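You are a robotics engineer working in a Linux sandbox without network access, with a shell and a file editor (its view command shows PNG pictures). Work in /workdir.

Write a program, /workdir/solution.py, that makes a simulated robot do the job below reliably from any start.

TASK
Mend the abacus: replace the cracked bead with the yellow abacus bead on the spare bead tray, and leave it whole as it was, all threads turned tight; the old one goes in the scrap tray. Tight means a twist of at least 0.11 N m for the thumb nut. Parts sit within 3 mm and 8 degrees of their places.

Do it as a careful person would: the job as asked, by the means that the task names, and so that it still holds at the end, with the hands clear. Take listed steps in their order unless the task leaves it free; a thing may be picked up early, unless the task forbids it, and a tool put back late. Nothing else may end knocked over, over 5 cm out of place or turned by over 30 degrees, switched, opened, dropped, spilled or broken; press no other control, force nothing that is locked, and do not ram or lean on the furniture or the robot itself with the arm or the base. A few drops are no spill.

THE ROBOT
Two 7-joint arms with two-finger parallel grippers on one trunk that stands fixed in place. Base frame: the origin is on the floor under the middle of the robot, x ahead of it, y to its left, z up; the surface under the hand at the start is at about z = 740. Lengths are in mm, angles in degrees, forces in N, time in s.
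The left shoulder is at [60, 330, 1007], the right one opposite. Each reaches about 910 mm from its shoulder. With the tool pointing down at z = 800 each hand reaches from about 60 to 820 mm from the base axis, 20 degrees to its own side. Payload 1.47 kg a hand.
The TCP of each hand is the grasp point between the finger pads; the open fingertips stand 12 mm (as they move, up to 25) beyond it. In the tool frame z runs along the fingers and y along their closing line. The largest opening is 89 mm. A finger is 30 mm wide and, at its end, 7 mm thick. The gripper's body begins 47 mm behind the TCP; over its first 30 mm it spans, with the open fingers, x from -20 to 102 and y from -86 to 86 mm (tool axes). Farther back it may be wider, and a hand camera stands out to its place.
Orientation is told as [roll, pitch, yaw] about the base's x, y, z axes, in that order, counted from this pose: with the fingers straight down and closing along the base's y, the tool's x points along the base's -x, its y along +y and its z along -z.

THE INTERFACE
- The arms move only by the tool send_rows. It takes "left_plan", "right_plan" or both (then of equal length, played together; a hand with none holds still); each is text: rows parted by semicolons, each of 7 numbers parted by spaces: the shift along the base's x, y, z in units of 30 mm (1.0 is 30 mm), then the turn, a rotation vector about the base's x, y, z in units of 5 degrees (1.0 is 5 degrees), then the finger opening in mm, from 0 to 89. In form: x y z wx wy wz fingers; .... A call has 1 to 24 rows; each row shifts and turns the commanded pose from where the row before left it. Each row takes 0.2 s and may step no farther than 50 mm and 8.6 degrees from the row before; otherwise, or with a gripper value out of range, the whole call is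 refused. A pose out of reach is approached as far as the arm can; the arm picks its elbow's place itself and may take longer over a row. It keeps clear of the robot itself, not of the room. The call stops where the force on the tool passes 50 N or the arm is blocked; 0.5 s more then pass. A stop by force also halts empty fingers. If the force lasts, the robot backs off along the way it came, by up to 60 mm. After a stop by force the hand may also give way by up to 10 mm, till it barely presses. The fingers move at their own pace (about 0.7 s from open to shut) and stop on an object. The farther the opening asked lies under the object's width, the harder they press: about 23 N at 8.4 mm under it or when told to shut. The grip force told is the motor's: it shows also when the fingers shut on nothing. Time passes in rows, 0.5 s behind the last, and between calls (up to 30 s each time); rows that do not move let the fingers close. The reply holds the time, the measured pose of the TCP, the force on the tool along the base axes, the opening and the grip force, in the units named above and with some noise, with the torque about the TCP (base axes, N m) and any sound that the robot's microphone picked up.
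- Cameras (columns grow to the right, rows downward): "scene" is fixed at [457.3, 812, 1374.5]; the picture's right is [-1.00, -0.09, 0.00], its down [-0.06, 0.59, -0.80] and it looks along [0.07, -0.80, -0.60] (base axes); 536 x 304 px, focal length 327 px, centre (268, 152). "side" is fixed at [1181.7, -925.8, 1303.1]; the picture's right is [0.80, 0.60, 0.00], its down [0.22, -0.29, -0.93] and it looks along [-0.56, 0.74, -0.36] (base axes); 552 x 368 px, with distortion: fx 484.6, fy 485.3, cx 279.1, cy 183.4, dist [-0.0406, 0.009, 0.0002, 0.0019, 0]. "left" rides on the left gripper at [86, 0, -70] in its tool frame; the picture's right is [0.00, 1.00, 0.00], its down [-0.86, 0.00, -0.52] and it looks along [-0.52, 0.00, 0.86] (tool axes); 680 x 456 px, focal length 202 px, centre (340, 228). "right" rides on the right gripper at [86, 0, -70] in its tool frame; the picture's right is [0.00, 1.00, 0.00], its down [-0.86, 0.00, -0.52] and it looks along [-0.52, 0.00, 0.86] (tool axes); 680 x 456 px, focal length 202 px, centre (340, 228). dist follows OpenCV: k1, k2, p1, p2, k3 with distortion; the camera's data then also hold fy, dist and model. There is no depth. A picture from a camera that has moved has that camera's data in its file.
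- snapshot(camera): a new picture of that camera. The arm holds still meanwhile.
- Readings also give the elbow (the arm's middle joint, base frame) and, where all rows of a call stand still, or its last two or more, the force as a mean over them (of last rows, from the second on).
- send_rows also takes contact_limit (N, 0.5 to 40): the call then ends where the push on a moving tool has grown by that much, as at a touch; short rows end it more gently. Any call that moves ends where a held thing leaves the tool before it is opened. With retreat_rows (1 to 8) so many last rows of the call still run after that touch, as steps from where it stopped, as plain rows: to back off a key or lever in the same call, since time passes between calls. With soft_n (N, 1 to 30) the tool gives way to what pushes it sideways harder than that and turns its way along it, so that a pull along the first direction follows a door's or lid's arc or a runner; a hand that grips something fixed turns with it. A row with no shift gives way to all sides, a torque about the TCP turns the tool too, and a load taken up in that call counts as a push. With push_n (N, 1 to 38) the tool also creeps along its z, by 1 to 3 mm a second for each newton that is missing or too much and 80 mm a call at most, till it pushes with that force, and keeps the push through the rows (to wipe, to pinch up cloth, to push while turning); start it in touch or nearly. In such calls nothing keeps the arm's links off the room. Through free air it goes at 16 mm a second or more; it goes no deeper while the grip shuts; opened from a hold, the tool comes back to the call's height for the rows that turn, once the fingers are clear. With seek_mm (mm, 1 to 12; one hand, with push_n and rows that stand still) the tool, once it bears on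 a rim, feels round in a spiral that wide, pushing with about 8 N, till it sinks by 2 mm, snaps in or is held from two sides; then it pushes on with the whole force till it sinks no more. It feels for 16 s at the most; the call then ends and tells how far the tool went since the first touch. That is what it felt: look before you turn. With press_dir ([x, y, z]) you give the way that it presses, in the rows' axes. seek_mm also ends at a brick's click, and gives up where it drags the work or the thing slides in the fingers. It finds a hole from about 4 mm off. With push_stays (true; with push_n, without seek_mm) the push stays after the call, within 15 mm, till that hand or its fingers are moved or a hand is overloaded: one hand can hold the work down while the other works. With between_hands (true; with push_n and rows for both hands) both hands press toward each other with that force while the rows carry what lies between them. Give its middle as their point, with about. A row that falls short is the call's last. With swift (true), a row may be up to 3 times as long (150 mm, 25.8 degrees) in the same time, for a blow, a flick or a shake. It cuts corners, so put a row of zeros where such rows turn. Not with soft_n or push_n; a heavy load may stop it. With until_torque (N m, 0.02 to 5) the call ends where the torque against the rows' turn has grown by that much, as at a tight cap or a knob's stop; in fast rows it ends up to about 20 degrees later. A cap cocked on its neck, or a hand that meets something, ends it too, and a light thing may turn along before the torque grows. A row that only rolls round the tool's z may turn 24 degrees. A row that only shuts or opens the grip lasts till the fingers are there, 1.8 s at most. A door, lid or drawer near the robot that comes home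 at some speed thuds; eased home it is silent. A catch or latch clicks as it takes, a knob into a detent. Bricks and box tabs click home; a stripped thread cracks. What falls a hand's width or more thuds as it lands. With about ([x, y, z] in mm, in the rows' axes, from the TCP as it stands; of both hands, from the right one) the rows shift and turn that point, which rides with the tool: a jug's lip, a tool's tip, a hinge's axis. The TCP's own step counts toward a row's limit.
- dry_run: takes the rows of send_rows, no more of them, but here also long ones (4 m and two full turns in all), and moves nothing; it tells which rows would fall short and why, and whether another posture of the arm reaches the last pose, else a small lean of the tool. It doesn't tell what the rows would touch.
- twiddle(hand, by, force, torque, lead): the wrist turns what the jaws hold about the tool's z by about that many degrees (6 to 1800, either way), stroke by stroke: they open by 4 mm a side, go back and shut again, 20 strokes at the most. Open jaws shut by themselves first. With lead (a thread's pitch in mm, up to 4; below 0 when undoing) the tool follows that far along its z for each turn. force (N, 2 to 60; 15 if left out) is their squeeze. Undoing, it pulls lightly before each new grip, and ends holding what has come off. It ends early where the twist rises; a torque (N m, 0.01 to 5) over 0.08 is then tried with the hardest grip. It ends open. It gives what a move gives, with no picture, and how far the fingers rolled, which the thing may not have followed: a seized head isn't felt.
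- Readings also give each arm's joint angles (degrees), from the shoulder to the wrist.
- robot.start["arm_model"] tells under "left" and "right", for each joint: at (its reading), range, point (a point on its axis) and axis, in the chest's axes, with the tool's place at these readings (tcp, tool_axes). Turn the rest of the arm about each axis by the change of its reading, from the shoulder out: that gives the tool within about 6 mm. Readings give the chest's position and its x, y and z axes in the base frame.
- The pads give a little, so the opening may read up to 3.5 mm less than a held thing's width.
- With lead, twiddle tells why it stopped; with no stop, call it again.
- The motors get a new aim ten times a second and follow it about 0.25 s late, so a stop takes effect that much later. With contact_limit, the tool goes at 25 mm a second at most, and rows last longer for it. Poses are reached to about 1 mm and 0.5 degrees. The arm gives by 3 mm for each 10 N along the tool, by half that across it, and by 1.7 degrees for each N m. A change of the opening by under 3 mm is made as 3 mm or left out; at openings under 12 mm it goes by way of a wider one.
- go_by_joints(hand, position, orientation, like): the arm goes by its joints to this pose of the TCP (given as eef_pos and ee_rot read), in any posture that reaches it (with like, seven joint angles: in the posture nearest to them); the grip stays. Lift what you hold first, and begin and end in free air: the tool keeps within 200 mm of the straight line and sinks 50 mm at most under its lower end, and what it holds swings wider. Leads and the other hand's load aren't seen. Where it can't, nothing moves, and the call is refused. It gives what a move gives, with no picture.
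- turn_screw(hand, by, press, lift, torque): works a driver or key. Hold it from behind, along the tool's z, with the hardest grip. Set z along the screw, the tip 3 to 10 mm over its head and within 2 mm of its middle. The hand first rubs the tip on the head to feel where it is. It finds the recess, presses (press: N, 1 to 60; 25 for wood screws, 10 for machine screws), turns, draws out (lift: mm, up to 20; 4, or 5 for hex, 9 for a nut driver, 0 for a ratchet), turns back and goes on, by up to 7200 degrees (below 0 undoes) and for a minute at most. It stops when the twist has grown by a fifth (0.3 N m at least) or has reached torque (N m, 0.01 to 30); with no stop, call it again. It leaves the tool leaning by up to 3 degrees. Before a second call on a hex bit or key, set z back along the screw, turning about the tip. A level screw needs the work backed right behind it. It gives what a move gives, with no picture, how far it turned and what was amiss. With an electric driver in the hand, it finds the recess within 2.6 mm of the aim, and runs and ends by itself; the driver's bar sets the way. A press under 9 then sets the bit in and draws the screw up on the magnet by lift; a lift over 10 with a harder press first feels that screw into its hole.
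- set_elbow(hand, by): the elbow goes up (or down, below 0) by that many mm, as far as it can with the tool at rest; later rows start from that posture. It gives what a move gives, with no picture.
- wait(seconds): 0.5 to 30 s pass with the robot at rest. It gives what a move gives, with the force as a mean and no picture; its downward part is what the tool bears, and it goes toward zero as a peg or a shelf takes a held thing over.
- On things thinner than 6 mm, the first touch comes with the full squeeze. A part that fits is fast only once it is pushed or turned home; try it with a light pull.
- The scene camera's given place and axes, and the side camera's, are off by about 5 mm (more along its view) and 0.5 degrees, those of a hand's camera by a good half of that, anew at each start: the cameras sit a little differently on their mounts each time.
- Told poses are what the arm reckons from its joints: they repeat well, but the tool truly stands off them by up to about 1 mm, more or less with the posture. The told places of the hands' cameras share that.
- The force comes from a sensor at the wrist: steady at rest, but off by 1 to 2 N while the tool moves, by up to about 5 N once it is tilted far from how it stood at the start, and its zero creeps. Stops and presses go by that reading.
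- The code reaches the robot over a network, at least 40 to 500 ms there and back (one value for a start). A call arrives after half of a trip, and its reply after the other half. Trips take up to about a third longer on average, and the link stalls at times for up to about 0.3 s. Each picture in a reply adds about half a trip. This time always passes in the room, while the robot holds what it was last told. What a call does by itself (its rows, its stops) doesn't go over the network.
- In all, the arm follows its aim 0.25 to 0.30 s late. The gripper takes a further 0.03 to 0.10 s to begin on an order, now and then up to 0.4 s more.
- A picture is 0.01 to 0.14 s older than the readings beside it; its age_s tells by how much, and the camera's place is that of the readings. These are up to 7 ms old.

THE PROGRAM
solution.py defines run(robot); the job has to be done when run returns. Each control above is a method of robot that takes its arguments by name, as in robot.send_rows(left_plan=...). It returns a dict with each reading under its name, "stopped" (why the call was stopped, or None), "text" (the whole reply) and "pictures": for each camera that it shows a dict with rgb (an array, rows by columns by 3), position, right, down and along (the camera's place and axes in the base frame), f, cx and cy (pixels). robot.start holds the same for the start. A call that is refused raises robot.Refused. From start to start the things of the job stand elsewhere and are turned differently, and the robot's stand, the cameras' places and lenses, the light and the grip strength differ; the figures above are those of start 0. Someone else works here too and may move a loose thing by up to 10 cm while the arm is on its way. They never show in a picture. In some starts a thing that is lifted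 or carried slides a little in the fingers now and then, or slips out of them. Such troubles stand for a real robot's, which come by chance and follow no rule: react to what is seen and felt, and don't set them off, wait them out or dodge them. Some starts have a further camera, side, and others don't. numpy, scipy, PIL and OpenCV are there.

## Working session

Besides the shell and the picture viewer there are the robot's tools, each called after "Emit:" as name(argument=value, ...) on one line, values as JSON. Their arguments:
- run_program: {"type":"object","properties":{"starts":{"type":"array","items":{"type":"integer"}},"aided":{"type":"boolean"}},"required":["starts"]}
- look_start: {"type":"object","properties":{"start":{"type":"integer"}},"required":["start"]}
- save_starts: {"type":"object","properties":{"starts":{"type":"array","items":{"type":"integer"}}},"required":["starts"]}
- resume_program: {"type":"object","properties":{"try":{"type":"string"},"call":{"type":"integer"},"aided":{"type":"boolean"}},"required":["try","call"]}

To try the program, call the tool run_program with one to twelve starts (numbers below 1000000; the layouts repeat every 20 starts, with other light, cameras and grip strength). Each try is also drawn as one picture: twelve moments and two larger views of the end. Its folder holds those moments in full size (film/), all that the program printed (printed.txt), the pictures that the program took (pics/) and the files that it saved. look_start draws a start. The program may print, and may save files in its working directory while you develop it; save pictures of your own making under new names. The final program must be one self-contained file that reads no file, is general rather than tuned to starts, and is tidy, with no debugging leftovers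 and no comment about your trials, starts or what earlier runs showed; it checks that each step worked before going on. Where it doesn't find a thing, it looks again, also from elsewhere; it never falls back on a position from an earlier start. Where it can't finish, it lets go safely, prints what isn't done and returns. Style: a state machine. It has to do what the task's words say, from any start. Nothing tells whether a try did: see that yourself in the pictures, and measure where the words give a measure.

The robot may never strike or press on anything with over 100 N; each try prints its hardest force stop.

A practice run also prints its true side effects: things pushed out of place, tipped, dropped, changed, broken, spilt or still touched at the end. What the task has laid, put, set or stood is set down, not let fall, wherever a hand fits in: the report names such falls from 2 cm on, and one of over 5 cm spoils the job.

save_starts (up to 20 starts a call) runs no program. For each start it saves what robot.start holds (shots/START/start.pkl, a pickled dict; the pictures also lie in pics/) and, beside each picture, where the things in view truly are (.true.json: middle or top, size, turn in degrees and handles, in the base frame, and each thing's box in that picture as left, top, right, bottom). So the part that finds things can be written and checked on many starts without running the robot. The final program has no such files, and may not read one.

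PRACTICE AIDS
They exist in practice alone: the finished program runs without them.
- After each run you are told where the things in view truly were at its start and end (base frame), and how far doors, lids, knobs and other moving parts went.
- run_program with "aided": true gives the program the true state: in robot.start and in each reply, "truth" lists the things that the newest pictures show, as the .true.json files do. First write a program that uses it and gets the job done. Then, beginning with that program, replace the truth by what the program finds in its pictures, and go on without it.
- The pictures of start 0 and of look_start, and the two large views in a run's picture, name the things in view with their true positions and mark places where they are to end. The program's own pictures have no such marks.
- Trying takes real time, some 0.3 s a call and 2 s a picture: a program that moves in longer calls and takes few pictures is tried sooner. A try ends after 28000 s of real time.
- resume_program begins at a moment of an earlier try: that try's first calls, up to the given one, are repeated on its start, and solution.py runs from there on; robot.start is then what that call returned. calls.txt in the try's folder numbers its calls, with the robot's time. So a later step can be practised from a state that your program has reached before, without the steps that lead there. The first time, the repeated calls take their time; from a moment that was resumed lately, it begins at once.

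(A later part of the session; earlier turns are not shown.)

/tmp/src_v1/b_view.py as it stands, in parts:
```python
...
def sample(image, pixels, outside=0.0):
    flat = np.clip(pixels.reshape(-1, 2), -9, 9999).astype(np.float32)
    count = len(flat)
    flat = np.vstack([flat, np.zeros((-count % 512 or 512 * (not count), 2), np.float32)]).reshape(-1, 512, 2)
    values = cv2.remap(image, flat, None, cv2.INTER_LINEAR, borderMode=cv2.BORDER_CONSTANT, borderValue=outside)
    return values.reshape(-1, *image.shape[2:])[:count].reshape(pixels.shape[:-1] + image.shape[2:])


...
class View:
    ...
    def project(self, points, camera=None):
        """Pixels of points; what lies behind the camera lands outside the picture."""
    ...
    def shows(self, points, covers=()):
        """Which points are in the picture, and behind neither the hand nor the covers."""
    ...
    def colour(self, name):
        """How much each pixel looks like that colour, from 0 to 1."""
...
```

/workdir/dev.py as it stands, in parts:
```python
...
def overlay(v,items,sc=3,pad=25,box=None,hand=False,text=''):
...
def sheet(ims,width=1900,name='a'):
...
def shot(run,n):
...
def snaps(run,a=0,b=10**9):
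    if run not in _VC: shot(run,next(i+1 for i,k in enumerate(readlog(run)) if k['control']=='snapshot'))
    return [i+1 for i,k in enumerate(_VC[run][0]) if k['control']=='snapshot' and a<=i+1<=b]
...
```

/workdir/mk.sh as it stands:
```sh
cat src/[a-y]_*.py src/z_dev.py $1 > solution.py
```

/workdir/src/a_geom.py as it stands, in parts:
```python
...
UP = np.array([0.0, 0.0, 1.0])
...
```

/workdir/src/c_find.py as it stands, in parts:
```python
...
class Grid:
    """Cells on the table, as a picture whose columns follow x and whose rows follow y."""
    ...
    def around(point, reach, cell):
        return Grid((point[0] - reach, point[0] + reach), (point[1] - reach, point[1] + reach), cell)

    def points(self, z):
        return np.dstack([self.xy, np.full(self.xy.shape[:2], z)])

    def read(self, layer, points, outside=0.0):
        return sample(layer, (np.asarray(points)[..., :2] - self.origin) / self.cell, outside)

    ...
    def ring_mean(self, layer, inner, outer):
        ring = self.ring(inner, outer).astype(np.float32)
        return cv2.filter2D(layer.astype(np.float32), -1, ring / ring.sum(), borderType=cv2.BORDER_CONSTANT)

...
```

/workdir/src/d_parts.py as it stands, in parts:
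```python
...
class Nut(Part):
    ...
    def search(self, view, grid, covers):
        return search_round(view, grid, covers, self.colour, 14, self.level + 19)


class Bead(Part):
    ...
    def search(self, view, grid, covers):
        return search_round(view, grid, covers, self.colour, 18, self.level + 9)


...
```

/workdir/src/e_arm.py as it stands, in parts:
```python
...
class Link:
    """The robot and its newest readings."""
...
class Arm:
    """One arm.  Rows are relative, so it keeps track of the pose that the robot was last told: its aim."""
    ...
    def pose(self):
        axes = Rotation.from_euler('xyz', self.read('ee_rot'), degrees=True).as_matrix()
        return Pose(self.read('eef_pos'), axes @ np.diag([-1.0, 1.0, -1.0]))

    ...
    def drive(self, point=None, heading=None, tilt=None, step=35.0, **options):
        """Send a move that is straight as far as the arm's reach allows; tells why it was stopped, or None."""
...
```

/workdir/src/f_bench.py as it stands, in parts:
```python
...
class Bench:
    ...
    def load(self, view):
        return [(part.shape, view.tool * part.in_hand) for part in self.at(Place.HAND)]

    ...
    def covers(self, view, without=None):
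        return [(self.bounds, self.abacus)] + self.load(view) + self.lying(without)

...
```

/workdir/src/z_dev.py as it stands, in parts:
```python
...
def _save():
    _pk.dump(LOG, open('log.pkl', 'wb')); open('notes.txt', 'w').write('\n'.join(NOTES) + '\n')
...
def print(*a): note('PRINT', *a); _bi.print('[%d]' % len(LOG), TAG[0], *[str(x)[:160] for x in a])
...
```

View /workdir/runs/012_start41/film.png

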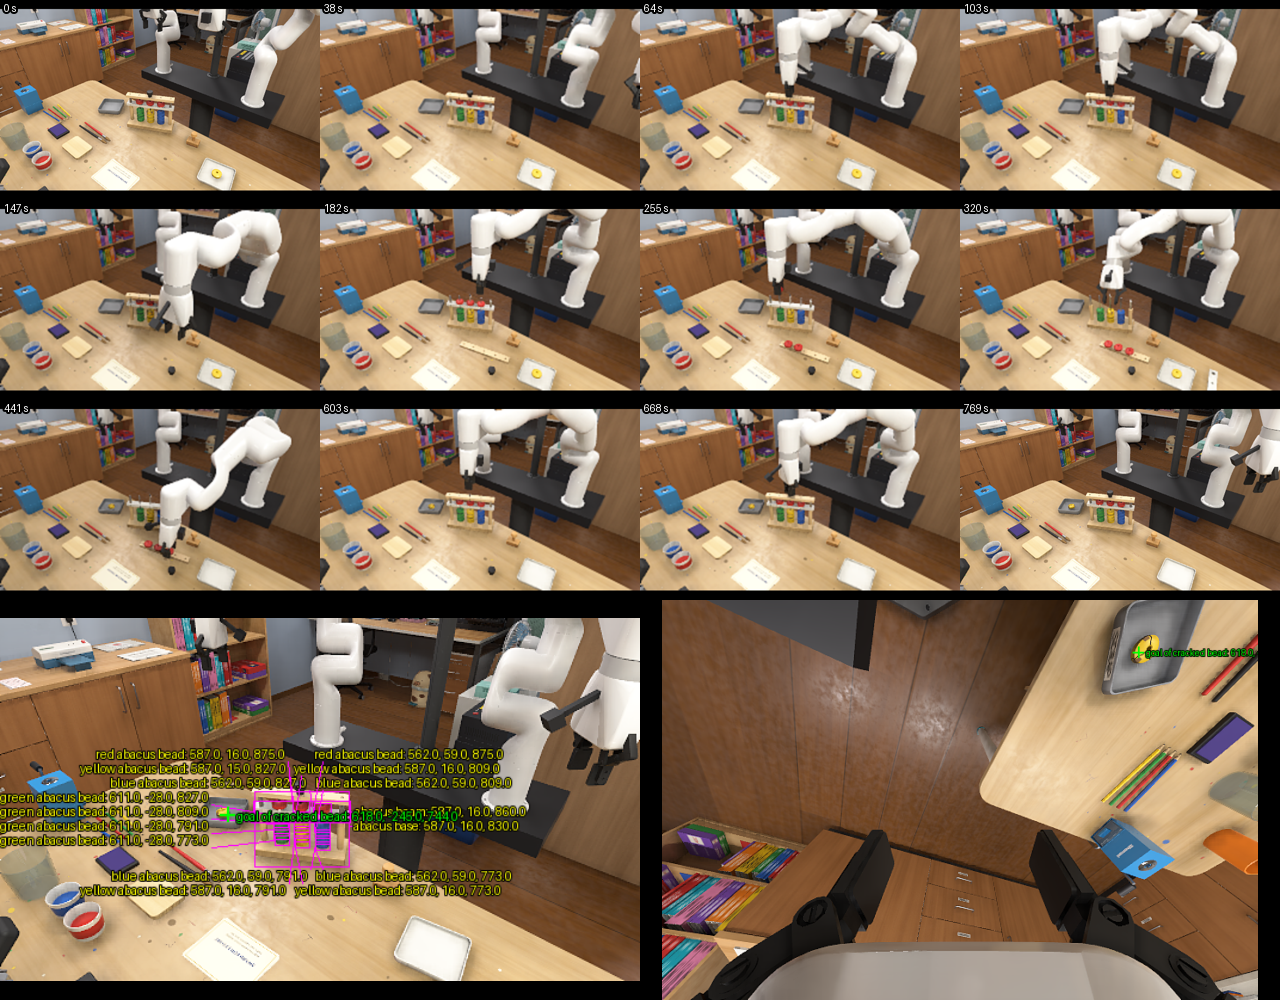

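```bash
cd /workdir && for s in 54 58; do echo "--- $s"; grep -n "spare\|scrap_tray" runs/012_start$s/notes.txt | cut -c1-150 | head -14; done; echo --- 42; awk '/== take_off:cracked/{p=1} p' runs/012_start42/notes.txt | cut -c1-150 | head -90
```

```text
--- 54
5:[15 21s]    sight_scrap_tray [ 455.3 -353.6  740. ]
6:[15 21s]    sight_scrap_tray [ 457.2 -353.2  740. ]
7:[15 21s]    sight_scrap_tray [ 457.1 -353.9  740. ]
9:[18 28s]    refine spare bead [980.5 -42.7 744. ] 0.0 s0.74
10:[18 28s]    sight_scrap_tray [ 455.5 -353.   740. ]
119:[220 308s]    sight_scrap_tray [ 457.3 -349.7  740. ]
123:[230 324s]    sight_scrap_tray [ 455.8 -350.3  740. ]
125:[230 324s] == pick_up:spare bead left wall 1090
127:[230 324s] == recover:spare bead left wall 1090
128:[230 324s] == pick_up:spare bead left wall 1090
130:[230 324s] == recover:spare bead left wall 1090
131:[230 324s] == pick_up:spare bead left wall 1090
133:[230 324s] == recover:spare bead left wall 1090
134:[230 324s] == pick_up:spare bead left wall 1090
--- 58
5:[15 23s]    sight_scrap_tray [ 438.6 -354.9  740. ]
6:[15 23s]    sight_scrap_tray [ 442.1 -355.4  740. ]
7:[15 23s]    sight_scrap_tray [ 440.3 -353.6  740. ]
9:[18 30s]    refine spare bead [982.6 -45.6 744. ] 0.0 s0.71
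10:[18 30s]    sight_scrap_tray [ 437.7 -353.4  740. ]
130:[233 348s]    sight_scrap_tray [ 440.6 -353.7  740. ]
134:[243 363s]    sight_scrap_tray [ 441.5 -354.2  740. ]
136:[243 363s] == pick_up:spare bead left wall 1160
138:[243 363s] == recover:spare bead left wall 1160
139:[243 363s] == pick_up:spare bead left wall 1160
141:[243 363s] == recover:spare bead left wall 1160
142:[243 363s] == pick_up:spare bead left wall 1160
144:[243 363s] == recover:spare bead left wall 1160
145:[243 363s] == pick_up:spare bead left wall 1160
--- 42
[199 345s] == take_off:cracked bead left wall 1118
[204 354s]    measure_abacus True [571.7 -97.4 739.8] -40.7 s0.89
[212 369s]    sight_scrap_tray [ 613.4 -357.8  740. ]
[212 369s]    calibrate_camera ('right', [-0.71, -0.04, -1.84, -0.13, -0.07, -0.38], array([570.7, -96.6, 739.4]))
[217 380s]    sight_scrap_tray [ 613.2 -354.8  740. ]
[219 383s]    sight_scrap_tray [ 614.3 -350.   740. ]
[221 386s]    sight_scrap_tray [ 612.4 -346.   740. ]
[225 393s]    measure_abacus True [571.1 -96.6 739.9] -40.3 s0.92
[227 398s]    feel False to [567.6 -93.7 892.9] at [567.6 -93.  891.9] F[-0.3 -0.3  0.3]
[228 398s]    measure_abacus True [570.7 -96.4 739.2] -40.2 s0.92
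[230 403s]    feel True to [567.2 -93.4 847.2] at [567.9 -93.6 849.3] F[-0.4 -0.6  0.5]
[231 404s]    feel False to [567.2 -93.4 847.2] at [568.4 -93.2 849.2] F[-0.7 -0.9  3.5]
[232 404s]    measure_abacus True [570.5 -96.3 739.5] -40.2 s0.91
[235 413s]    feel False to [567.2 -93.4 960.3] at [567.6 -93.  959.6] F[ 0.  -0.4 -0.2]
[236 413s]    measure_held [-14.5  -0.6  27.3] [ 0.3  0.1 -0.1] bite 10 s0.40
[236 413s] == scrap:cracked bead right wall 1254
[239 417s]    measure_held [-13.5  -0.4  27.6] [ 0.3  0.1 -0.1] bite 10 s0.67
[239 417s]    sight_scrap_tray [ 611.8 -351.1  740. ]
[242 423s]    feel False to [ 606.9 -351.6  783.3] at [ 607.3 -351.8  781.8] F[ 0.  -0.2  0. ]
[243 425s]    feel True to [ 606.9 -351.6  760.3] at [ 607.4 -351.2  773.8] F[ 0.2 -0.3  0.1]
[245 428s]    feel False to [ 606.9 -351.6  795.8] at [ 607.1 -351.8  795.8] F[ 0.2 -0.3  0.2]
[249 432s]    sight_scrap_tray [ 611.8 -350.3  740. ]
[249 432s] PRINT scrap: the cracked bead is not to be seen in the scrap tray
[249 432s] == recover:cracked bead right wall 1282
[249 432s] == locate:cracked bead right wall 1282
[254 439s]    refine cracked bead [ 611.1 -351.5  744. ] 0.0 s0.96
[254 439s] == pick_up:cracked bead right wall 1291
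[257 444s]    refine cracked bead [ 611.6 -350.9  744. ] 0.0 s0.82
[260 448s]    refine cracked bead [ 610.8 -351.   745.2] -89.8 s0.78
[262 452s]    feel False to [ 606.2 -351.   784.2] at [ 606.2 -350.8  784.8] F[-0.1 -0.1  0.2]
[263 455s]    feel True to [ 606.2 -351.   769.2] at [ 606.5 -350.9  771.4] F[ 0.  -0.4  0.9]
[265 456s]    refine cracked bead [ 610.8 -351.   745.1] -89.8 s0.81
[268 459s]    measure_held [-12.8  -0.4  26.4] [ 0. -0.  0.] bite 11 s0.61
[268 459s] == scrap:cracked bead right wall 1316
[271 463s]    measure_held [-13.1  -0.   26.2] [ 0. -0.  0.] bite 11 s0.67
[271 463s]    sight_scrap_tray [ 610.7 -350.1  740. ]
[274 469s]    feel False to [ 606.4 -350.1  781.9] at [ 607.4 -349.6  782.4] F[ 0.3 -0.2  0. ]
[275 471s]    feel True to [ 606.4 -350.1  758.9] at [ 607.1 -349.8  773.7] F[ 0.  -0.4  0.1]
[277 474s]    feel False to [ 606.4 -350.1  795.7] at [ 606.6 -350.2  795.5] F[ 0.2 -0.4 -0.3]
[281 478s]    sight_scrap_tray [ 612.2 -349.4  740. ]
[281 478s] PRINT scrap: the cracked bead is not to be seen in the scrap tray
[281 478s] == recover:cracked bead right wall 1345
[281 478s] == locate:cracked bead right wall 1345
[285 484s]    refine cracked bead [ 611.4 -349.9  744. ] 0.0 s0.96
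[285 484s] == pick_up:cracked bead right wall 1352
[288 489s]    refine cracked bead [ 612.1 -349.6  744. ] 0.0 s0.86
[291 494s]    refine cracked bead [ 610.8 -349.5  744.6] -90.2 s0.78
[293 497s]    feel False to [ 606.2 -349.5  783.6] at [ 606.5 -349.3  784.4] F[-0.1 -0.2  0.1]
[294 500s]    feel True to [ 606.2 -349.5  768.6] at [ 606.3 -349.7  770.6] F[ 0.  -0.4  0.2]
[296 501s]    refine cracked bead [ 611.  -349.4  744.5] -90.2 s0.79
[299 505s]    measure_held [-12.9   0.   27.1] [-0.2  0.  -0.1] bite 10 s0.66
[299 505s] == scrap:cracked bead right wall 1376
[304 512s]    measure_held [-13.2  -0.2  27.2] [-0.2  0.  -0.1] bite 10 s0.70
[304 512s]    sight_scrap_tray [ 612.1 -349.7  740. ]
[307 519s]    feel False to [ 607.3 -349.9  782.9] at [ 607.5 -350.6  783.2] F[ 0.1 -0.5 -0.1]
[308 521s]    feel True to [ 607.3 -349.9  759.9] at [ 607.3 -350.6  774.4] F[ 0.  -0.4  0.2]
[310 524s]    feel False to [ 607.3 -349.9  796.4] at [ 607.4 -350.7  796.2] F[-0.1 -0.5 -0.4]
[314 528s]    sight_scrap_tray [ 612.5 -351.7  740. ]
[314 528s] PRINT scrap: the cracked bead is not to be seen in the scrap tray
[314 528s] == recover:cracked bead right wall 1412
[314 528s] == locate:cracked bead right wall 1412
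[319 535s]    refine cracked bead [ 612.1 -350.5  744. ] 0.0 s1.00
[319 535s] == pick_up:cracked bead right wall 1420
[322 540s]    refine cracked bead [ 612.3 -349.6  744. ] 0.0 s0.86
[325 544s]    refine cracked bead [ 612.2 -349.8  744.8] -90.0 s0.83
[327 548s]    feel False to [ 607.6 -349.8  783.8] at [ 607.7 -349.6  783.8] F[-0.1 -0.4 -0.2]
[328 551s]    feel True to [ 607.6 -349.8  768.8] at [ 607.4 -349.9  771.6] F[ 0.1 -0.5  0.1]
[330 552s]    refine cracked bead [ 612.1 -350.1  744.7] -90.0 s0.77
[333 555s]    measure_held [-13.2  -0.4  27.1] [-0.2  0.1  0.1] bite 10 s0.67
[333 555s] == scrap:cracked bead right wall 1444
[336 559s]    measure_held [-13.4  -0.1  26.8] [-0.2  0.1  0.1] bite 11 s0.68
[336 559s]    sight_scrap_tray [ 611.7 -352.   740. ]
[339 566s]    feel False to [ 607.4 -352.1  782.6] at [ 607.6 -352.6  782.9] F[-0.4 -0.7 -0.1]
[340 567s]    feel True to [ 607.4 -352.1  759.6] at [ 607.1 -352.5  774.2] F[-0.1 -0.4  0.3]
[342 570s]    feel False to [ 607.4 -352.1  796.2] at [ 607.2 -352.1  796.4] F[-0.3 -0.5 -0.2]
[346 575s]    sight_scrap_tray [ 612.2 -351.6  740. ]
[346 575s] PRINT scrap: the cracked bead is not to be seen in the scrap tray
[346 575s] == recover:cracked bead right wall 1475
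[346 575s] == locate:cracked bead right wall 1475
[350 580s]    refine cracked bead [ 612.4 -352.6  744. ] 0.0 s0.96
[350 580s] == pick_up:cracked bead right wall 1482
[353 586s]    refine cracked bead [ 611.9 -351.8  744. ] 0.0 s0.82
[356 590s]    refine cracked bead [ 611.8 -352.1  744.7] -90.0 s0.76
[358 594s]    feel False to [ 607.2 -352.1  783.7] at [ 607.3 -351.8  783.6] F[ 0.1 -0.1 -0.4]
[359 596s]    feel True to [ 607.2 -352.1  768.7] at [ 607.5 -352.2  771.6] F[ 0.  -0.5  0. ]
[361 598s]    refine cracked bead [ 611.9 -352.   744.7] -90.0 s0.79
[364 600s]    measure_held [-13.6  -0.2  26.6] [-0.2  0.2 -0.1] bite 11 s0.68
[364 600s] == scrap:cracked bead right wall 1506
[367 604s]    measure_held [-13.3  -0.4  26.8] [-0.2  0.2 -0.1] bite 11 s0.70
[367 604s]    sight_scrap_tray [ 612.9 -350.8  740. ]
```

```bash
cd /workdir && cat > t16.py <<'E'
from dev import *
ims=[]
for run,ns in (('012_start42',[249,254]),('012_start54',[17,18,19,20]),('012_start58',[18])):
    S=snaps(run)
    for n in ns:
        if n in S:
            v,b=shot(run,n); ims.append(overlay(v,[],1,box=(0,0,680,456)))
sheet(ims,1400)
v,b=shot('012_start42',249)
p=b.cracked
g=Grid.around(b.scrap_tray,125,2.0)
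print(p.pose.p,p.level,[r.p for r in p.search(v,g,b.covers(v,without=p))])
pts=g.points(p.level+9); lay=sample(v.colour('yellow'),v.project(pts)); sh_=v.shows(pts,b.covers(v,without=p))
print((g.ring_mean(lay*sh_,0,18)).max(), g.ring_mean(lay,0,18).max())
E
python3 t16.py
```

```text
[ 612.35 -350.74  744.  ] 744.0 []
0.32614198 0.32614198
```

View /workdir/v/a.png

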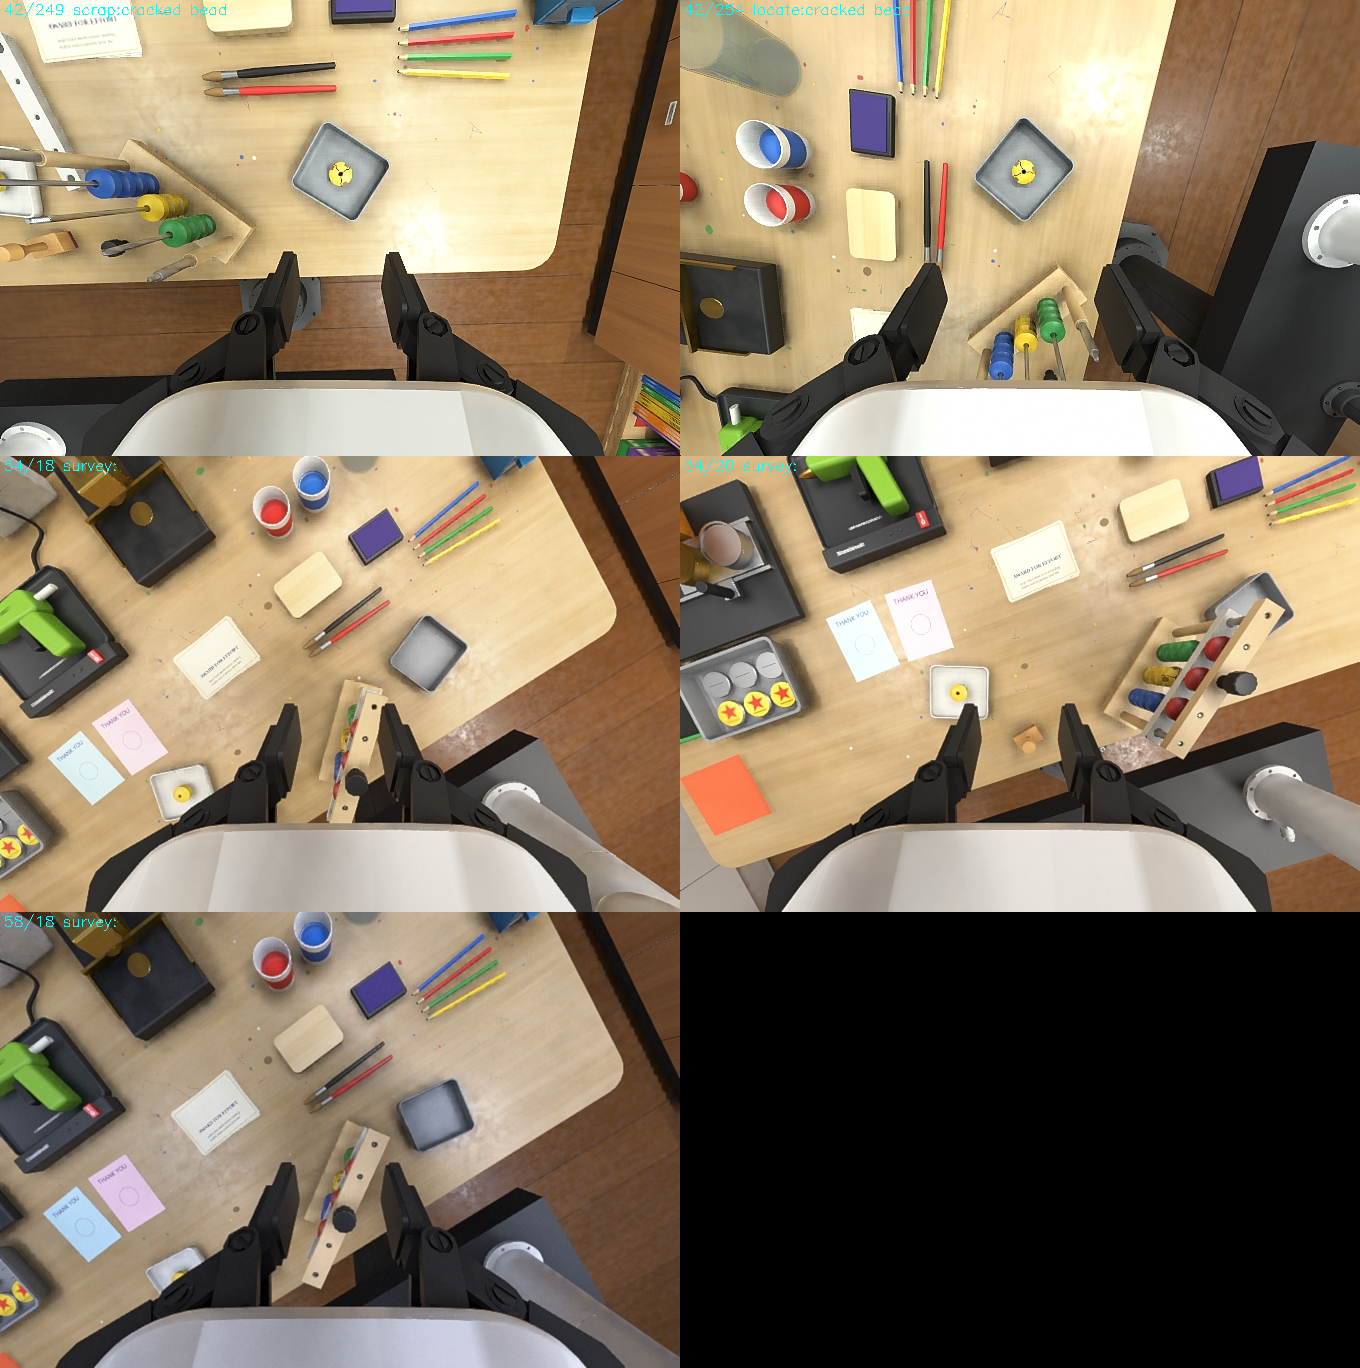

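```bash
cd /workdir && cat > calls.py <<'E'
import sys,pickle,numpy as np
np.set_printoptions(precision=1,suppress=True,linewidth=220)
L=pickle.load(open(f'runs/{sys.argv[1]}/log.pkl','rb')); a,b=int(sys.argv[2]),int(sys.argv[3])
for n in range(a,min(b,len(L))+1):
    k=L[n-1]; A=k['args']; h='right' if 'right_plan' in A or A.get('hand')=='right' or A.get('camera')=='right' else 'left'
    if k['control']=='wait': h=hh
    hh=h; r=k['read']; s=''
    if k['control']=='send_rows':
        R=np.array([[float(x) for x in q.split()] for q in A[h+'_plan'].split(';')]); s='%dr d%s w%s g%.0f'%(len(R),R[:,:3].sum(0)*30,R[:,3:6].sum(0)*5,R[-1,6])
    o={x:y for x,y in A.items() if x not in('left_plan','right_plan','camera','hand','like','position','orientation')}
    print(n,k['control'][:4],s,o or '','->',np.array(r[h+'_eef_pos']),np.array(r[h+'_ee_rot']),'F',np.array(r[h+'_contact_force']),'Tz%.2f'%r[h+'_wrist_torque'][2],'gap',r[h+'_finger_gap'],np.array(r[h+'_joint angles']).round().astype(int) if len(sys.argv)>4 else '',(k['reply']['stopped'] or '')[:110])
E
python3 calls.py 012_start46 62 90 j; echo; python3 calls.py 012_start43 28 36 j
```

```text
62 send 1r d[0. 0. 0.] w[0. 0. 0.] g0  -> [646.4 189.6 946.2] [-0.1 -0.1 16.5] F [-0.4  0.4  0.2] Tz0.00 gap 27.6 [  35   29  -28   84   14   70 -158] 
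63 send 13r d[0.  0.  0.8] w[  0.   0. 300.] g0  -> [646.7 187.5 947.3] [ -0.3  -0.3 -43.2] F [ 0.1 -2.8 -1.1] Tz-0.02 gap 27.6 [ 60  53 -77  81  51  85 123] 
64 send 6r d[0. 0. 8.] w[0. 0. 0.] g0 {'contact_limit': 2.5} -> [645.5 188.6 947.3] [ -0.3  -0.2 -43.4] F [-1.1 -0.9 -2.7] Tz0.02 gap 27.6 [ 60  53 -76  81  51  85 123] stopped in row 4 (left hand): the force on the tool changed by as much as was asked; the commanded pose now li
65 send 1r d[ 0.   0.  -0.1] w[0. 0. 0.] g0  -> [646.3 188.8 947.5] [ -0.4  -0.2 -43.4] F [-1.9 -1.8 -1.1] Tz0.01 gap 27.6 [ 60  53 -76  81  51  85 123] 
66 send 1r d[0. 0. 0.] w[0. 0. 0.] g39  -> [646.  189.6 947.7] [ -0.4  -0.2 -43.4] F [ 0.   0.  -0.2] Tz0.00 gap 37.9 [ 60  52 -76  81  51  85 122] 
67 send 13r d[ 0.   0.  -0.5] w[   0.    0. -300.] g39  -> [645.9 189.3 948.4] [-0.2 -0.2 16.3] F [-0.2  0.  -0.1] Tz0.00 gap 37.9 [  35   29  -28   84   14   70 -159] 
68 send 1r d[0. 0. 0.] w[0. 0. 0.] g0  -> [646.4 189.8 948.1] [-0.2 -0.2 16.5] F [-0.2  0.4  0.4] Tz-0.01 gap 27.6 [  35   29  -28   84   14   70 -159] 
69 send 13r d[0.  0.  0.8] w[  0.   0. 300.] g0  -> [646.2 188.2 948.7] [ -0.2   0.  -43.4] F [ 0.3 -2.4 -0.2] Tz-0.01 gap 27.6 [ 60  53 -76  80  51  86 123] 
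70 send 6r d[0. 0. 8.] w[0. 0. 0.] g0 {'contact_limit': 2.5} -> [646.4 189.3 956.6] [ -0.1  -0.1 -43.5] F [-0.2 -0.2 -0.4] Tz-0.01 gap 27.6 [ 60  52 -77  80  50  86 123] 
71 send 2r d[0.  0.  5.5] w[0. 0. 0.] g0 {'contact_limit': 3.0} -> [646.5 188.9 962.1] [ -0.2  -0.1 -43.5] F [ 0.1  0.  -0.4] Tz-0.01 gap 27.6 [ 60  52 -77  79  50  87 123] 
72 send 1r d[ 0.   0.  23.9] w[0. 0. 0.] g0  -> [646.  189.8 986.3] [ -0.1  -0.1 -43.5] F [ 0.2  0.  -0.5] Tz-0.01 gap 27.6 [ 59  50 -77  76  49  90 124] 
73 send 3r d[ 0.   0.  84.6] w[0. 0. 0.] g0  -> [ 646.2  189.9 1070.7] [ -0.2  -0.1 -43.5] F [ 0.1 -0.1 -0.3] Tz0.00 gap 27.6 [ 50  46 -75  59  46 101 129] 
74 go_b   -> [ 595.3   54.6 1069.8] [  0.    0.1 152.9] F [-0.2  0.2 -0.3] Tz0.00 gap 27.6 [27 28  0 63  0 89  0] 
75 send 6r d[ 57.5 -29.3 -84.8] w[  0.1   0.1 -47.9] g0  -> [654.   25.  985.8] [ -0.2  -0.1 105.1] F [ 0.   0.1 -0.2] Tz0.00 gap 27.6 [ 24  45   7  48  -5  86 -46] 
76 snap   -> [654.   25.  985.8] [ -0.2  -0.1 105.1] F [ 0.   0.1 -0.2] Tz0.00 gap 27.6 [ 24  45   7  48  -5  86 -46] 
77 send 1r d[ -1.7 -13.2  -0.2] w[0.1 0.1 0. ] g0  -> [651.9  12.2 985.2] [ -0.1  -0.2 105.1] F [-0.3  0.3 -0.1] Tz0.00 gap 27.6 [ 25  48   7  45  -6  88 -45] 
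78 send 5r d[   5.9   -3.3 -166.8] w[-0.  0. -0.] g0  -> [657.2   8.1 818.7] [  0.   -0.2 105. ] F [-0.1  0.3 -0.6] Tz0.00 gap 27.6 [ 24  52   7  65  -6  64 -44] 
79 send 9r d[  0.1   0.2 -36.1] w[0. 0. 0.] g0 {'contact_limit': 3.0} -> [657.6   8.2 782.6] [ -0.1  -0.2 105.1] F [ 0.3  0.  -0.2] Tz0.00 gap 27.6 [ 24  54   7  66  -7  60 -43] 
80 send 10r d[  0.   0. -23.] w[0. 0. 0.] g0 {'contact_limit': 3.0} -> [658.1   7.8 772.4] [ -0.1  -0.1 105.1] F [ 0.1 -0.1  0. ] Tz0.00 gap 27.6 [ 24  56   7  66  -7  59 -43] stopped in row 8 (left hand): the force on the tool changed by as much as was asked; the commanded pose now li
81 send 1r d[0. 0. 0.] w[0. 0. 0.] g44  -> [657.6   8.7 771.3] [ -0.1  -0.2 105.1] F [ 0.  -0.3 -0.3] Tz0.00 gap 43.9 [ 24  55   7  66  -7  59 -43] 
82 send 5r d[ 0.  0. 22.] w[0. 0. 0.] g44 {'contact_limit': 3.0} -> [657.4   8.5 793.3] [ -0.1  -0.1 105.1] F [0.1 0.1 0. ] Tz-0.01 gap 43.9 [ 24  54   7  66  -7  61 -43] 
83 send 5r d[  0.    0.  165.6] w[0. 0. 0.] g44  -> [657.8   8.4 956.5] [  0.   -0.2 105.1] F [ 0.  -0.3 -0.9] Tz0.00 gap 43.9 [ 25  49   8  47  -6  85 -44] 
84 send 2r d[0.  0.  5.5] w[0. 0. 0.] g44 {'contact_limit': 3.0} -> [658.    8.7 964.5] [ -0.1  -0.1 105.1] F [ 0.   0.  -0.2] Tz-0.01 gap 43.9 [ 25  49   8  45  -6  86 -44] 
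85 send 1r d[-6.6  3.6 23. ] w[0. 0. 0.] g44  -> [651.3  12.3 987.7] [ -0.1  -0.1 105.1] F [0.  0.2 0.1] Tz-0.01 gap 43.9 [ 25  47   8  45  -6  88 -44] 
86 send 1r d[0. 0. 0.] w[0. 0. 0.] g46  -> [651.2  12.1 987.2] [ -0.1  -0.2 105.1] F [ 0.2 -0.1 -0.3] Tz-0.02 gap 43.9 [ 25  47   8  45  -6  88 -44] 
87 send 19r d[ -4.8 176.7  -0.8] w[ -0.   -0.1 145.1] g46  -> [645.3 188.8 987.8] [   0.1    0.1 -109.7] F [0.  0.2 0.1] Tz-0.01 gap 47.2 [ 26  27 -16  79   7  75  80] 
88 send 1r d[  1.1  -0.  -12.4] w[-0.1  0.1 -0.1] g46  -> [646.4 189.  975.5] [   0.1    0.1 -109.8] F [ 0.3 -0.1  0.2] Tz-0.01 gap 47.2 [ 26  27 -16  80   8  74  79] 
89 snap   -> [646.4 189.  975.5] [   0.1    0.1 -109.8] F [ 0.3 -0.1  0.2] Tz-0.01 gap 47.2 [ 26  27 -16  80   8  74  79] 
90 send 1r d[ -2.4   0.1 -20.3] w[-0.   0.  -1.2] g46  -> [644.1 188.8 955.7] [   0.2   -0.1 -111.2] F [-0.1 -0.1 -0.1] Tz-0.01 gap 47.2 [ 26  27 -16  84   8  70  78] 

28 send 3r d[ 65.  -22.7 -20. ] w[-0.1 -0.1 -0.1] g44  -> [715.1  99.8 976.9] [  0.   34.7 161. ] F [-0.3  0.   0.3] Tz0.01 gap 44.2 [ 36  24 -18 100  15  23 -10] 
29 snap   -> [715.1  99.8 976.9] [  0.   34.7 161. ] F [-0.3  0.   0.3] Tz0.01 gap 44.2 [ 36  24 -18 100  15  23 -10] 
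30 send 1r d[-0.2  0.3 -2.6] w[-0.  -0.1 -0.1] g44  -> [714.3 100.  973.9] [ -0.1  34.8 160.9] F [-0.2  0.   0.3] Tz0.03 gap 44.2 [ 36  24 -18 100  15  23 -10] 
31 send 6r d[  0.    0.1 -22.9] w[0. 0. 0.] g44 {'contact_limit': 3.0} -> [714.1  99.9 950.9] [  0.   34.8 160.5] F [-0.1  0.   0.2] Tz0.02 gap 44.2 [ 35  25 -16 102  17  20 -12] 
32 snap   -> [714.1  99.9 950.9] [  0.   34.8 160.5] F [-0.1  0.   0.2] Tz0.02 gap 44.2 [ 35  25 -16 102  17  20 -12] 
33 send 1r d[0. 0. 0.] w[0. 0. 0.] g0  -> [714.3  99.8 951.3] [ -0.1  35.  160.4] F [-0.1  0.   1.7] Tz-0.01 gap 27.2 [ 34  25 -16 102  17  19 -12] 
34 send 3r d[0. 0. 8.] w[0. 0. 0.] g0  -> [714.2  99.6 956.1] [ -0.1  34.7 160.4] F [-0.1 -0.3 -6.8] Tz0.04 gap 27.2 [ 35  25 -17 101  16  20 -12] 
35 send 1r d[0. 0. 0.] w[0. 0. 0.] g44  -> [714.3 100.3 959.3] [  0.   35.3 160.6] F [0. 0. 0.] Tz0.01 gap 44.2 [ 35  25 -17 102  17  20 -12] 
36 send 1r d[ 0.   0.  25.7] w[0. 0. 0.] g44  -> [714.1 100.  985.3] [  0.   35.3 160.6] F [0.1 0.  0.3] Tz0.02 gap 44.2 [ 35  23 -18 100  15  23 -10] 
```

```bash
cd /workdir && awk '/== pick_up:third red/{p=1} /== pick_up:top rail/{p=0} p' runs/012_start55/notes.txt | cut -c1-130 | head -120
```

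```text
[307 505s] == pick_up:third red bead right wall 1491
[310 511s]    refine third red bead [ 574.5 -480.1  752. ] 0.0 s1.00
[313 515s]    refine third red bead [ 573.7 -480.2  751.2] -74.9 s0.91
[315 518s]    feel False to [ 573.7 -480.2  779.7] at [ 573.3 -481.   779.8] F[-0.9 -0.2  0.3]
[316 521s]    feel False to [ 573.7 -480.2  764.7] at [ 573.9 -480.6  764.6] F[-0.9 -0.5  0.6]
[318 522s]    refine third red bead [ 572.8 -480.2  751.3] -74.9 s1.00
[321 525s]    measure_held [-0.2 -0.4 16.1] [ 0.1  0.1 -0.1] bite 22 s1.00
[321 525s] == put_on:third red bead right wall 1515
[325 531s]    measure_held [ 0.1 -0.4 15.9] [ 0.2  0.1 -0.1] bite 22 s0.95
[325 531s]    measure_abacus True [625.3 -77.3 740.1] -13.4 s0.78
[327 533s]    measure_held [-0.7  0.3 15.7] [ 0.2  0.1 -0.1] bite 22 s0.80
[327 533s]    measure_abacus True [625.5 -77.5 739.6] -13.4 s0.93
[329 537s]    feel True to [ 613.8 -125.5  913.4] at [ 613.8 -126.3  922.5] F[-1.3 -0.8  0.4]
[330 539s]    feel True to [ 613.8 -125.5  913.4] at [ 613.5 -126.3  922.3] F[-1.3 -0.7  0.3]
[331 540s]    feel True to [ 613.8 -125.5  913.4] at [ 613.6 -126.4  922.1] F[-1.  -0.2  0.3]
[331 540s] PRINT put_on: the third red bead stopped 41 mm short
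[331 540s] == recover:third red bead right wall 1563
[332 543s]    feel False to [ 613.6 -126.4  962. ] at [ 613.8 -125.9  962. ] F[-0.7 -0.1  0.1]
[333 544s] == put_on:third red bead right wall 1573
[336 547s]    measure_held [ 0.6 -0.5 15.9] [ 0.2  0.1 -0.1] bite 22 s1.00
[336 547s]    measure_abacus True [625.  -77.2 739.9] -13.5 s0.76
[338 549s]    measure_held [ 0.8 -0.6 15.7] [ 0.3  0.1 -0.1] bite 22 s0.95
[338 549s]    measure_abacus True [625.  -77.4 739.7] -13.4 s0.95
[340 554s]    feel False to [ 613.8 -127.   913.4] at [ 613.7 -127.   913.5] F[-0.7 -0.3  0.2]
[341 556s]    feel False to [ 613.8 -127.   885.4] at [ 613.7 -126.9  885.9] F[-0.9 -0.4  0.5]
[342 558s]    feel True to [ 613.8 -127.   873.4] at [ 613.8 -127.   881.4] F[-0.7 -0.4  0.8]
[342 558s]    lower_onto off [-0. -0.  0.] F[-0.7 -0.4  0.8]
[344 561s]    feel False to [ 613.8 -127.   903.4] at [ 614.1 -126.4  903.9] F[-1.1 -0.4  0.1]
[347 563s]    measure_abacus True [625.2 -76.9 739.8] -13.4 s0.89
[347 563s]    height_over_seat ('third red bead', -0.5)
[347 563s] == pick_up:second red bead right wall 1623
[349 567s]    refine second red bead [ 623.7 -466.8  752. ] 0.0 s1.00
[352 570s]    refine second red bead [ 623.  -467.   751.4] -75.0 s0.95
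[354 574s]    feel False to [ 623.  -467.   779.9] at [ 622.9 -467.6  780.1] F[-0.9 -0.1  0.5]
[355 576s]    feel False to [ 623.  -467.   764.9] at [ 623.  -467.2  764.6] F[-1.2 -0.3  0.4]
[357 577s]    refine second red bead [ 622.6 -466.9  751.5] -75.0 s1.00
[360 580s]    measure_held [-0.5 -0.5 16.1] [-0.   0.1  0. ] bite 22 s1.00
[360 580s] == put_on:second red bead right wall 1645
[364 588s]    measure_held [ 0.5 -1.1 16.2] [0.1 0.1 0. ] bite 22 s0.93
[364 588s]    measure_abacus True [625.  -77.  739.9] -13.4 s0.75
[366 590s]    measure_held [ 0.6 -1.  16.2] [0.1 0.1 0. ] bite 22 s0.83
[366 590s]    measure_abacus True [625.1 -77.2 739.9] -13.4 s0.89
[368 593s]    feel True to [626.  -78.  914.1] at [626.1 -77.5 935.4] F[-1.3 -0.7  0.8]
[369 595s]    feel True to [626.  -78.  914.1] at [626.1 -77.4 935.4] F[-1.3 -0.8  1. ]
[370 596s]    feel True to [626.  -78.  914.1] at [626.1 -77.4 935.4] F[-0.9 -0.6  0.6]
[370 596s] PRINT put_on: the second red bead stopped 53 mm short
[370 596s] == recover:second red bead right wall 1695
[371 598s]    feel False to [626.1 -77.4 962. ] at [625.7 -77.4 962.2] F[-0.9 -0.2  0.2]
[372 599s] == put_on:second red bead right wall 1703
[375 601s]    measure_held [-0.  -0.7 16.5] [0.1 0.1 0. ] bite 21 s0.98
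[375 601s]    measure_abacus True [625.4 -76.9 740. ] -13.3 s0.78
[377 603s]    measure_held [ 0.3 -0.7 16.6] [0.1 0.1 0. ] bite 21 s0.88
[377 603s]    measure_abacus True [625.3 -77.2 740. ] -13.4 s0.86
[379 608s]    feel True to [625.9 -77.8 914.6] at [626.  -78.5 924.4] F[-0.8 -0.2  0.4]
[380 609s]    feel False to [625.9 -77.8 914.6] at [625.9 -78.4 914.5] F[-0.7 -0.2  0.6]
[381 611s]    feel True to [625.9 -77.8 886.6] at [625.9 -78.3 904.9] F[-1.2 -0.2 -0.1]
[382 613s]    feel False to [625.9 -77.8 886.6] at [625.6 -78.4 884.9] F[-1.  -0.1  0.3]
[383 614s]    feel True to [625.9 -77.8 874.6] at [625.7 -78.2 881.7] F[-0.7  0.1  0.5]
[383 614s]    lower_onto off [-0.2 -0.4 -0.9] F[-0.7  0.1  0.5]
[385 617s]    feel False to [625.9 -77.8 903.7] at [626.  -78.2 903.5] F[-1.  -0.4  0.1]
[388 620s]    measure_abacus True [625.5 -76.9 739.7] -13.7 s0.87
[388 620s]    height_over_seat ('second red bead', -0.5)
[388 620s] == pick_up:first red bead right wall 1797
[390 623s]    refine first red bead [ 668.6 -455.1  752. ] 0.0 s0.96
[393 626s]    refine first red bead [ 668.3 -455.2  751.3] -75.3 s1.00
[395 630s]    feel False to [ 668.3 -455.2  779.8] at [ 668.1 -455.   780. ] F[-0.5 -0.1  0.6]
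[396 633s]    feel False to [ 668.3 -455.2  764.8] at [ 668.2 -455.1  765. ] F[-0.6 -0.3  0.6]
[398 634s]    refine first red bead [ 667.8 -455.   751.4] -75.3 s1.00
[401 637s]    measure_held [-0.3 -0.7 15.4] [0.3 0.  0. ] bite 22 s0.98
[401 637s] == put_on:first red bead right wall 1820
[405 644s]    measure_held [ 0.5 -0.3 15.4] [0.4 0.  0. ] bite 22 s0.93
[405 644s]    measure_abacus True [625.8 -77.7 739.9] -13.5 s0.75
[407 646s]    measure_held [ 0.3 -0.4 15.5] [ 0.4 -0.   0. ] bite 22 s0.63
[407 646s]    measure_abacus True [625.3 -77.3 739.7] -13.6 s0.82
[409 650s]    feel True to [637.4 -29.3 913.2] at [637.4 -29.5 921.5] F[-1.  -0.8  0.6]
[410 652s]    feel True to [637.4 -29.3 913.2] at [637.5 -29.5 921.6] F[-0.8 -0.5  0.3]
[411 653s]    feel True to [637.4 -29.3 913.2] at [637.2 -29.6 921.2] F[-1.2 -0.7  0. ]
[411 653s] PRINT put_on: the first red bead stopped 40 mm short
[411 653s] == recover:first red bead right wall 1875
[412 656s]    feel False to [637.2 -29.6 962. ] at [637.3 -29.  963.4] F[-0.7 -0.2  0.1]
[413 657s] == put_on:first red bead right wall 1884
[416 660s]    measure_held [ 0.8 -0.7 15.3] [ 0.5 -0.   0. ] bite 22 s0.93
[416 660s]    measure_abacus True [625.5 -77.3 739.9] -13.4 s0.73
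[418 661s]    measure_held [ 0.5 -0.6 15.5] [ 0.4 -0.   0. ] bite 22 s0.93
[418 661s]    measure_abacus True [625.4 -77.3 739.9] -13.6 s0.76
[420 666s]    feel True to [637.7 -29.4 913.4] at [637.6 -29.7 921.1] F[-1.4 -0.5  0.1]
[421 668s]    feel False to [637.7 -29.4 913.4] at [637.4 -29.5 913.4] F[-1.1 -0.1  0.2]
[422 670s]    feel False to [637.7 -29.4 885.4] at [637.5 -29.7 884.8] F[-1.8 -0.8 -0.4]
[423 672s]    feel True to [637.7 -29.4 873.4] at [637.5 -29.5 881.2] F[-1.  -0.2  0.6]
[423 672s]    lower_onto off [-0.2 -0.1 -0.2] F[-1.  -0.2  0.6]
[425 675s]    feel False to [637.7 -29.4 903.2] at [637.4 -29.1 903.3] F[-1.  0.  0.]
[428 677s]    measure_abacus True [625.2 -76.7 739.8] -13.8 s0.77
[428 677s]    height_over_seat ('first red bead', -0.5)
```

```bash
cd /workdir && python3 - <<'E'
import pickle,glob,collections,re
C=collections.Counter()
for d in sorted(glob.glob('runs/012_*')):
    L=pickle.load(open(d+'/log.pkl','rb'))
    for k in L:
        s=k['reply'].get('stopped')
        if s: C[re.sub(r'-?\d+\.?\d*','#',s).replace('right','left')]+=1
for s,c in C.most_common(): print(c,s)
L=pickle.load(open('runs/012_start50/log.pkl','rb'))
for n in (448,452,533): print(n,L[n-1]['reply']['text'][:900].split('truth')[0]); print()
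print(L[447]['reply'].keys())
print([ (t['name']) for t in L[621+1]['reply']['truth']])
E
for s in 40 41 43 44 46 47 50 53 55; do echo $s $(awk '/== put_on/{t=$4" "$5} /lower_onto|PRINT put_on/{ if($3=="lower_onto"){x=$0; sub(/.*off/,"",x); sub(/F.*/,"",x); printf "%s%s; ", substr(t,8,5),x} else printf "FAIL; "}' runs/012_start$s/notes.txt); done
```

```text
257 stopped in row # (left hand): the force on the tool changed by as much as was asked; the commanded pose now lies on the row's line, as far along as the tool got
33 stopped in row # (left hand): the torque grew by the amount asked; the commanded pose is now the measured one
2 stopped in row # (left hand): the held thing left the tool; the commanded pose is now the measured one
448 clock: 698.6
left_eef_pos: [494.4, -7.6, 945.3]
left_ee_rot: [0.0, 0.0, 134.9]
left_contact_force: [-1.0, 1.1, 1.2]
left_wrist_torque: [-0.06, 0.01, -0.03]
left_finger_gap: 27.6
left_finger_force: 25.3
left_joint angles: [13.6, 18.1, 27.7, 99.7, -9.2, 64.4, -1.0]
left_elbow: [186.1, 273.9, 1270.9]
right_eef_pos: [389.2, -500.2, 1069.8]
right_ee_rot: [0.1, 0.0, -67.3]
right_contact_force: [-0.4, 1.0, -0.3]
right_wrist_torque: [-0.15, -0.08, 0.0]
right_finger_gap: 88.8
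right_finger_force: 0.0
right_joint angles: [38.3, -36.8, -47.9, 119.6, -26.4, 87.2, -114.6]
right_elbow: [-31.0, -451.9, 1263.1]
left joints allow a turn about the tool's z of: [200.0, -180.0]
chest position: [-0.0, -0.1, 1007.0]
chest axes: [[1.0, -0.0001, 0.0], [0.0001, 1.0, -0.0001], [0.0, 0.0001, 1.0]]
stopped in row 9 (left hand): the torque grew by the amount asked; the commanded pose is now the measured one

452 clock: 703.3
left_eef_pos: [494.7, -8.6, 946.4]
left_ee_rot: [0.1, 0.0, 162.9]
left_contact_force: [-1.5, 1.3, 3.5]
left_wrist_torque: [-0.01, 0.01, -0.01]
left_finger_gap: 27.6
left_finger_force: 25.4
left_joint angles: [17.0, 17.7, 23.8, 99.5, -7.8, 64.5, 26.0]
left_elbow: [183.1, 270.0, 1271.9]
right_eef_pos: [389.2, -500.2, 1069.8]
right_ee_rot: [0.1, 0.0, -67.3]
right_contact_force: [-0.5, 0.9, -0.2]
right_wrist_torque: [-0.14, -0.08, 0.0]
right_finger_gap: 88.8
right_finger_force: 0.1
right_joint angles: [38.3, -36.8, -47.9, 119.6, -26.4, 87.2, -114.6]
right_elbow: [-31.0, -451.9, 1263.1]
left joints allow a turn about the tool's z of: [230.0, -150.0]
chest position: [-0.1, -0.2, 1007.0]
chest axes: [[1.0, 0.0, 0.0001], [0.0, 1.0, 0.0], [-0.0001, 0.0, 1.0]]

533 clock: 827.8
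left_eef_pos: [496.3, -9.6, 941.5]
left_ee_rot: [-0.3, 0.4, 124.5]
left_contact_force: [1.2, 1.3, 0.6]
left_wrist_torque: [-0.05, -0.06, -0.1]
left_finger_gap: 27.6
left_finger_force: 25.7
left_joint angles: [20.4, 17.6, 19.9, 100.0, -6.8, 63.1, -13.0]
left_elbow: [181.0, 266.1, 1271.1]
right_eef_pos: [389.3, -500.1, 1069.7]
right_ee_rot: [0.1, 0.0, -67.3]
right_contact_force: [-0.6, 0.8, -0.3]
right_wrist_torque: [-0.13, -0.1, -0.01]
right_finger_gap: 88.8
right_finger_force: 0.2
right_joint angles: [38.3, -36.7, -47.9, 119.6, -26.3, 87.2, -114.7]
right_elbow: [-31.0, -451.9, 1263.1]
left joints allow a turn about the tool's z of: [170.0, -190.0]
chest position: [0.1, -0.1, 1007.0]
chest axes: [[1.0, 0.0, -0.0001], [0.0, 1.0, -0.0001], [0.0001, 0.0001, 1.0]]
stopped in row 15 (left hand): the torque grew by the amount asked; the commanded pose is now the measured one

dict_keys(['stopped', 'text', 'clock', "left joints allow a turn about the tool's z of", 'stopped in row 9 (left hand)', 'truth'])
['abacus base', 'blue abacus bead', 'blue abacus bead', 'blue abacus bead', 'blue abacus bead', 'yellow abacus bead', 'yellow abacus bead', 'yellow abacus bead', 'yellow abacus bead', 'green abacus bead', 'green abacus bead', 'green abacus bead', 'green abacus bead', 'abacus beam', 'red abacus bead', 'red abacus bead']
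40 spare [ 0.1 -0.6 -0.5] ; beam [ 0.2 0.1 -0.5] ; third [-0.2 -0.5 0.6] ; secon [-0.4 -0. 0.4] ; first [ 0.1 -0. 0.9] ; top r [ 0.3 0.4 -0.7] ; FAIL; thumb [-0.1 0. 0.3] ;
41 spare [-0.4 -0. 0.2] ; beam [-0. 0.4 0. ] ; third [ 0.3 -0.5 0.2] ; secon [0.5 0. 0.3] ; first [-0. -0.3 -0.2] ; top r [ 0.5 -0.2 -0.7] ; thumb [-0.8 0.3 0.3] ;
43 spare [ 0.3 -0.1 0.1] ; beam [-0.3 -0. 0.2] ; third [ 0.2 -0.6 0.4] ; secon [-0. -0.3 0.5] ; first [ 0.1 -0.2 0.6] ; top r [ 0.4 -0.1 -0.4] ; thumb [-0.6 0.1 0.2] ;
44 spare [0.6 0.4 0.1] ; beam [ 0.2 0.1 -0. ] ; third [-0.5 -0.4 -0.5] ; secon [ 0.1 -0.1 0.1] ; first [-0.3 0.2 0.1] ; top r [-0.3 -0.5 -1. ] ; FAIL; FAIL; thumb [ 0.9 -0.3 2.9] ;
46 spare [-0.4 -0.1 -0.2] ; beam [ 0.6 -0.4 -0.8] ; third [-0.2 -0.5 -0.8] ; secon [ 0. -0. -0.7] ; first [ 0.4 -0.5 0.4] ; top r [ 0.2 0.3 -1. ] ; thumb [ 0.1 0.1 -0.2] ;
47 spare [ 0.5 -0.2 0.4] ; beam [-0. -0. -0.4] ; third [0.5 0.1 1. ] ; secon [-0.4 -0.7 0.8] ; first [0.2 0. 0.7] ; top r [ 0.6 -0. -0.6] ; FAIL; FAIL; thumb [ 0.3 -1.3 0.4] ;
50 spare [-0. 0.1 -0.5] ; beam [-0.2 0.5 -1.3] ; third [ 0.5 0. -0.7] ; secon [ 0.9 0.1 -0.5] ; FAIL; first [ 0.1 0.2 -0.8] ; top r [ 0.1 0.4 -1.6] ; thumb [-0.1 -0.1 2.9] ;
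53 spare [ 0.3 0. -1. ] ; beam [0.5 0.1 0.2] ; third [ 0.2 -0.2 0.2] ; secon [ 0.2 0.2 -0.3] ; first [-0.2 0.2 0.4] ; top r [ 0.1 0.3 -0.5] ; thumb [0. 0.3 2.3] ;
55 spare [ 0.1 0.3 -0.5] ; beam [ 0.3 -0.6 0.2] ; FAIL; third [-0. -0. 0.] ; FAIL; secon [-0.2 -0.4 -0.9] ; FAIL; first [-0.2 -0.1 -0.2] ; top r [-0.3 -0.3 -0.7] ; thumb [-0.3 -0.8 -1.6] ; FAIL;
```

```bash
cd /workdir && cat > x2.py <<'E'
def run(robot):
    link = Link(robot); arm = Arm(link, 'right'); arm.grip = 0.0
    say = lambda t: _bi.print(t, arm.pose.p, arm.read('ee_rot'), arm.read('contact_force'), arm.read('wrist_torque').round(2).tolist(), arm.gap, link.readings['clock'])
    say('start')
    for i in range(4):
        arm.drive(arm.aim.p - 0.7 * UP); say('push')
    _save()
E
sh mk.sh x2.py
```

```text
(no output)
```

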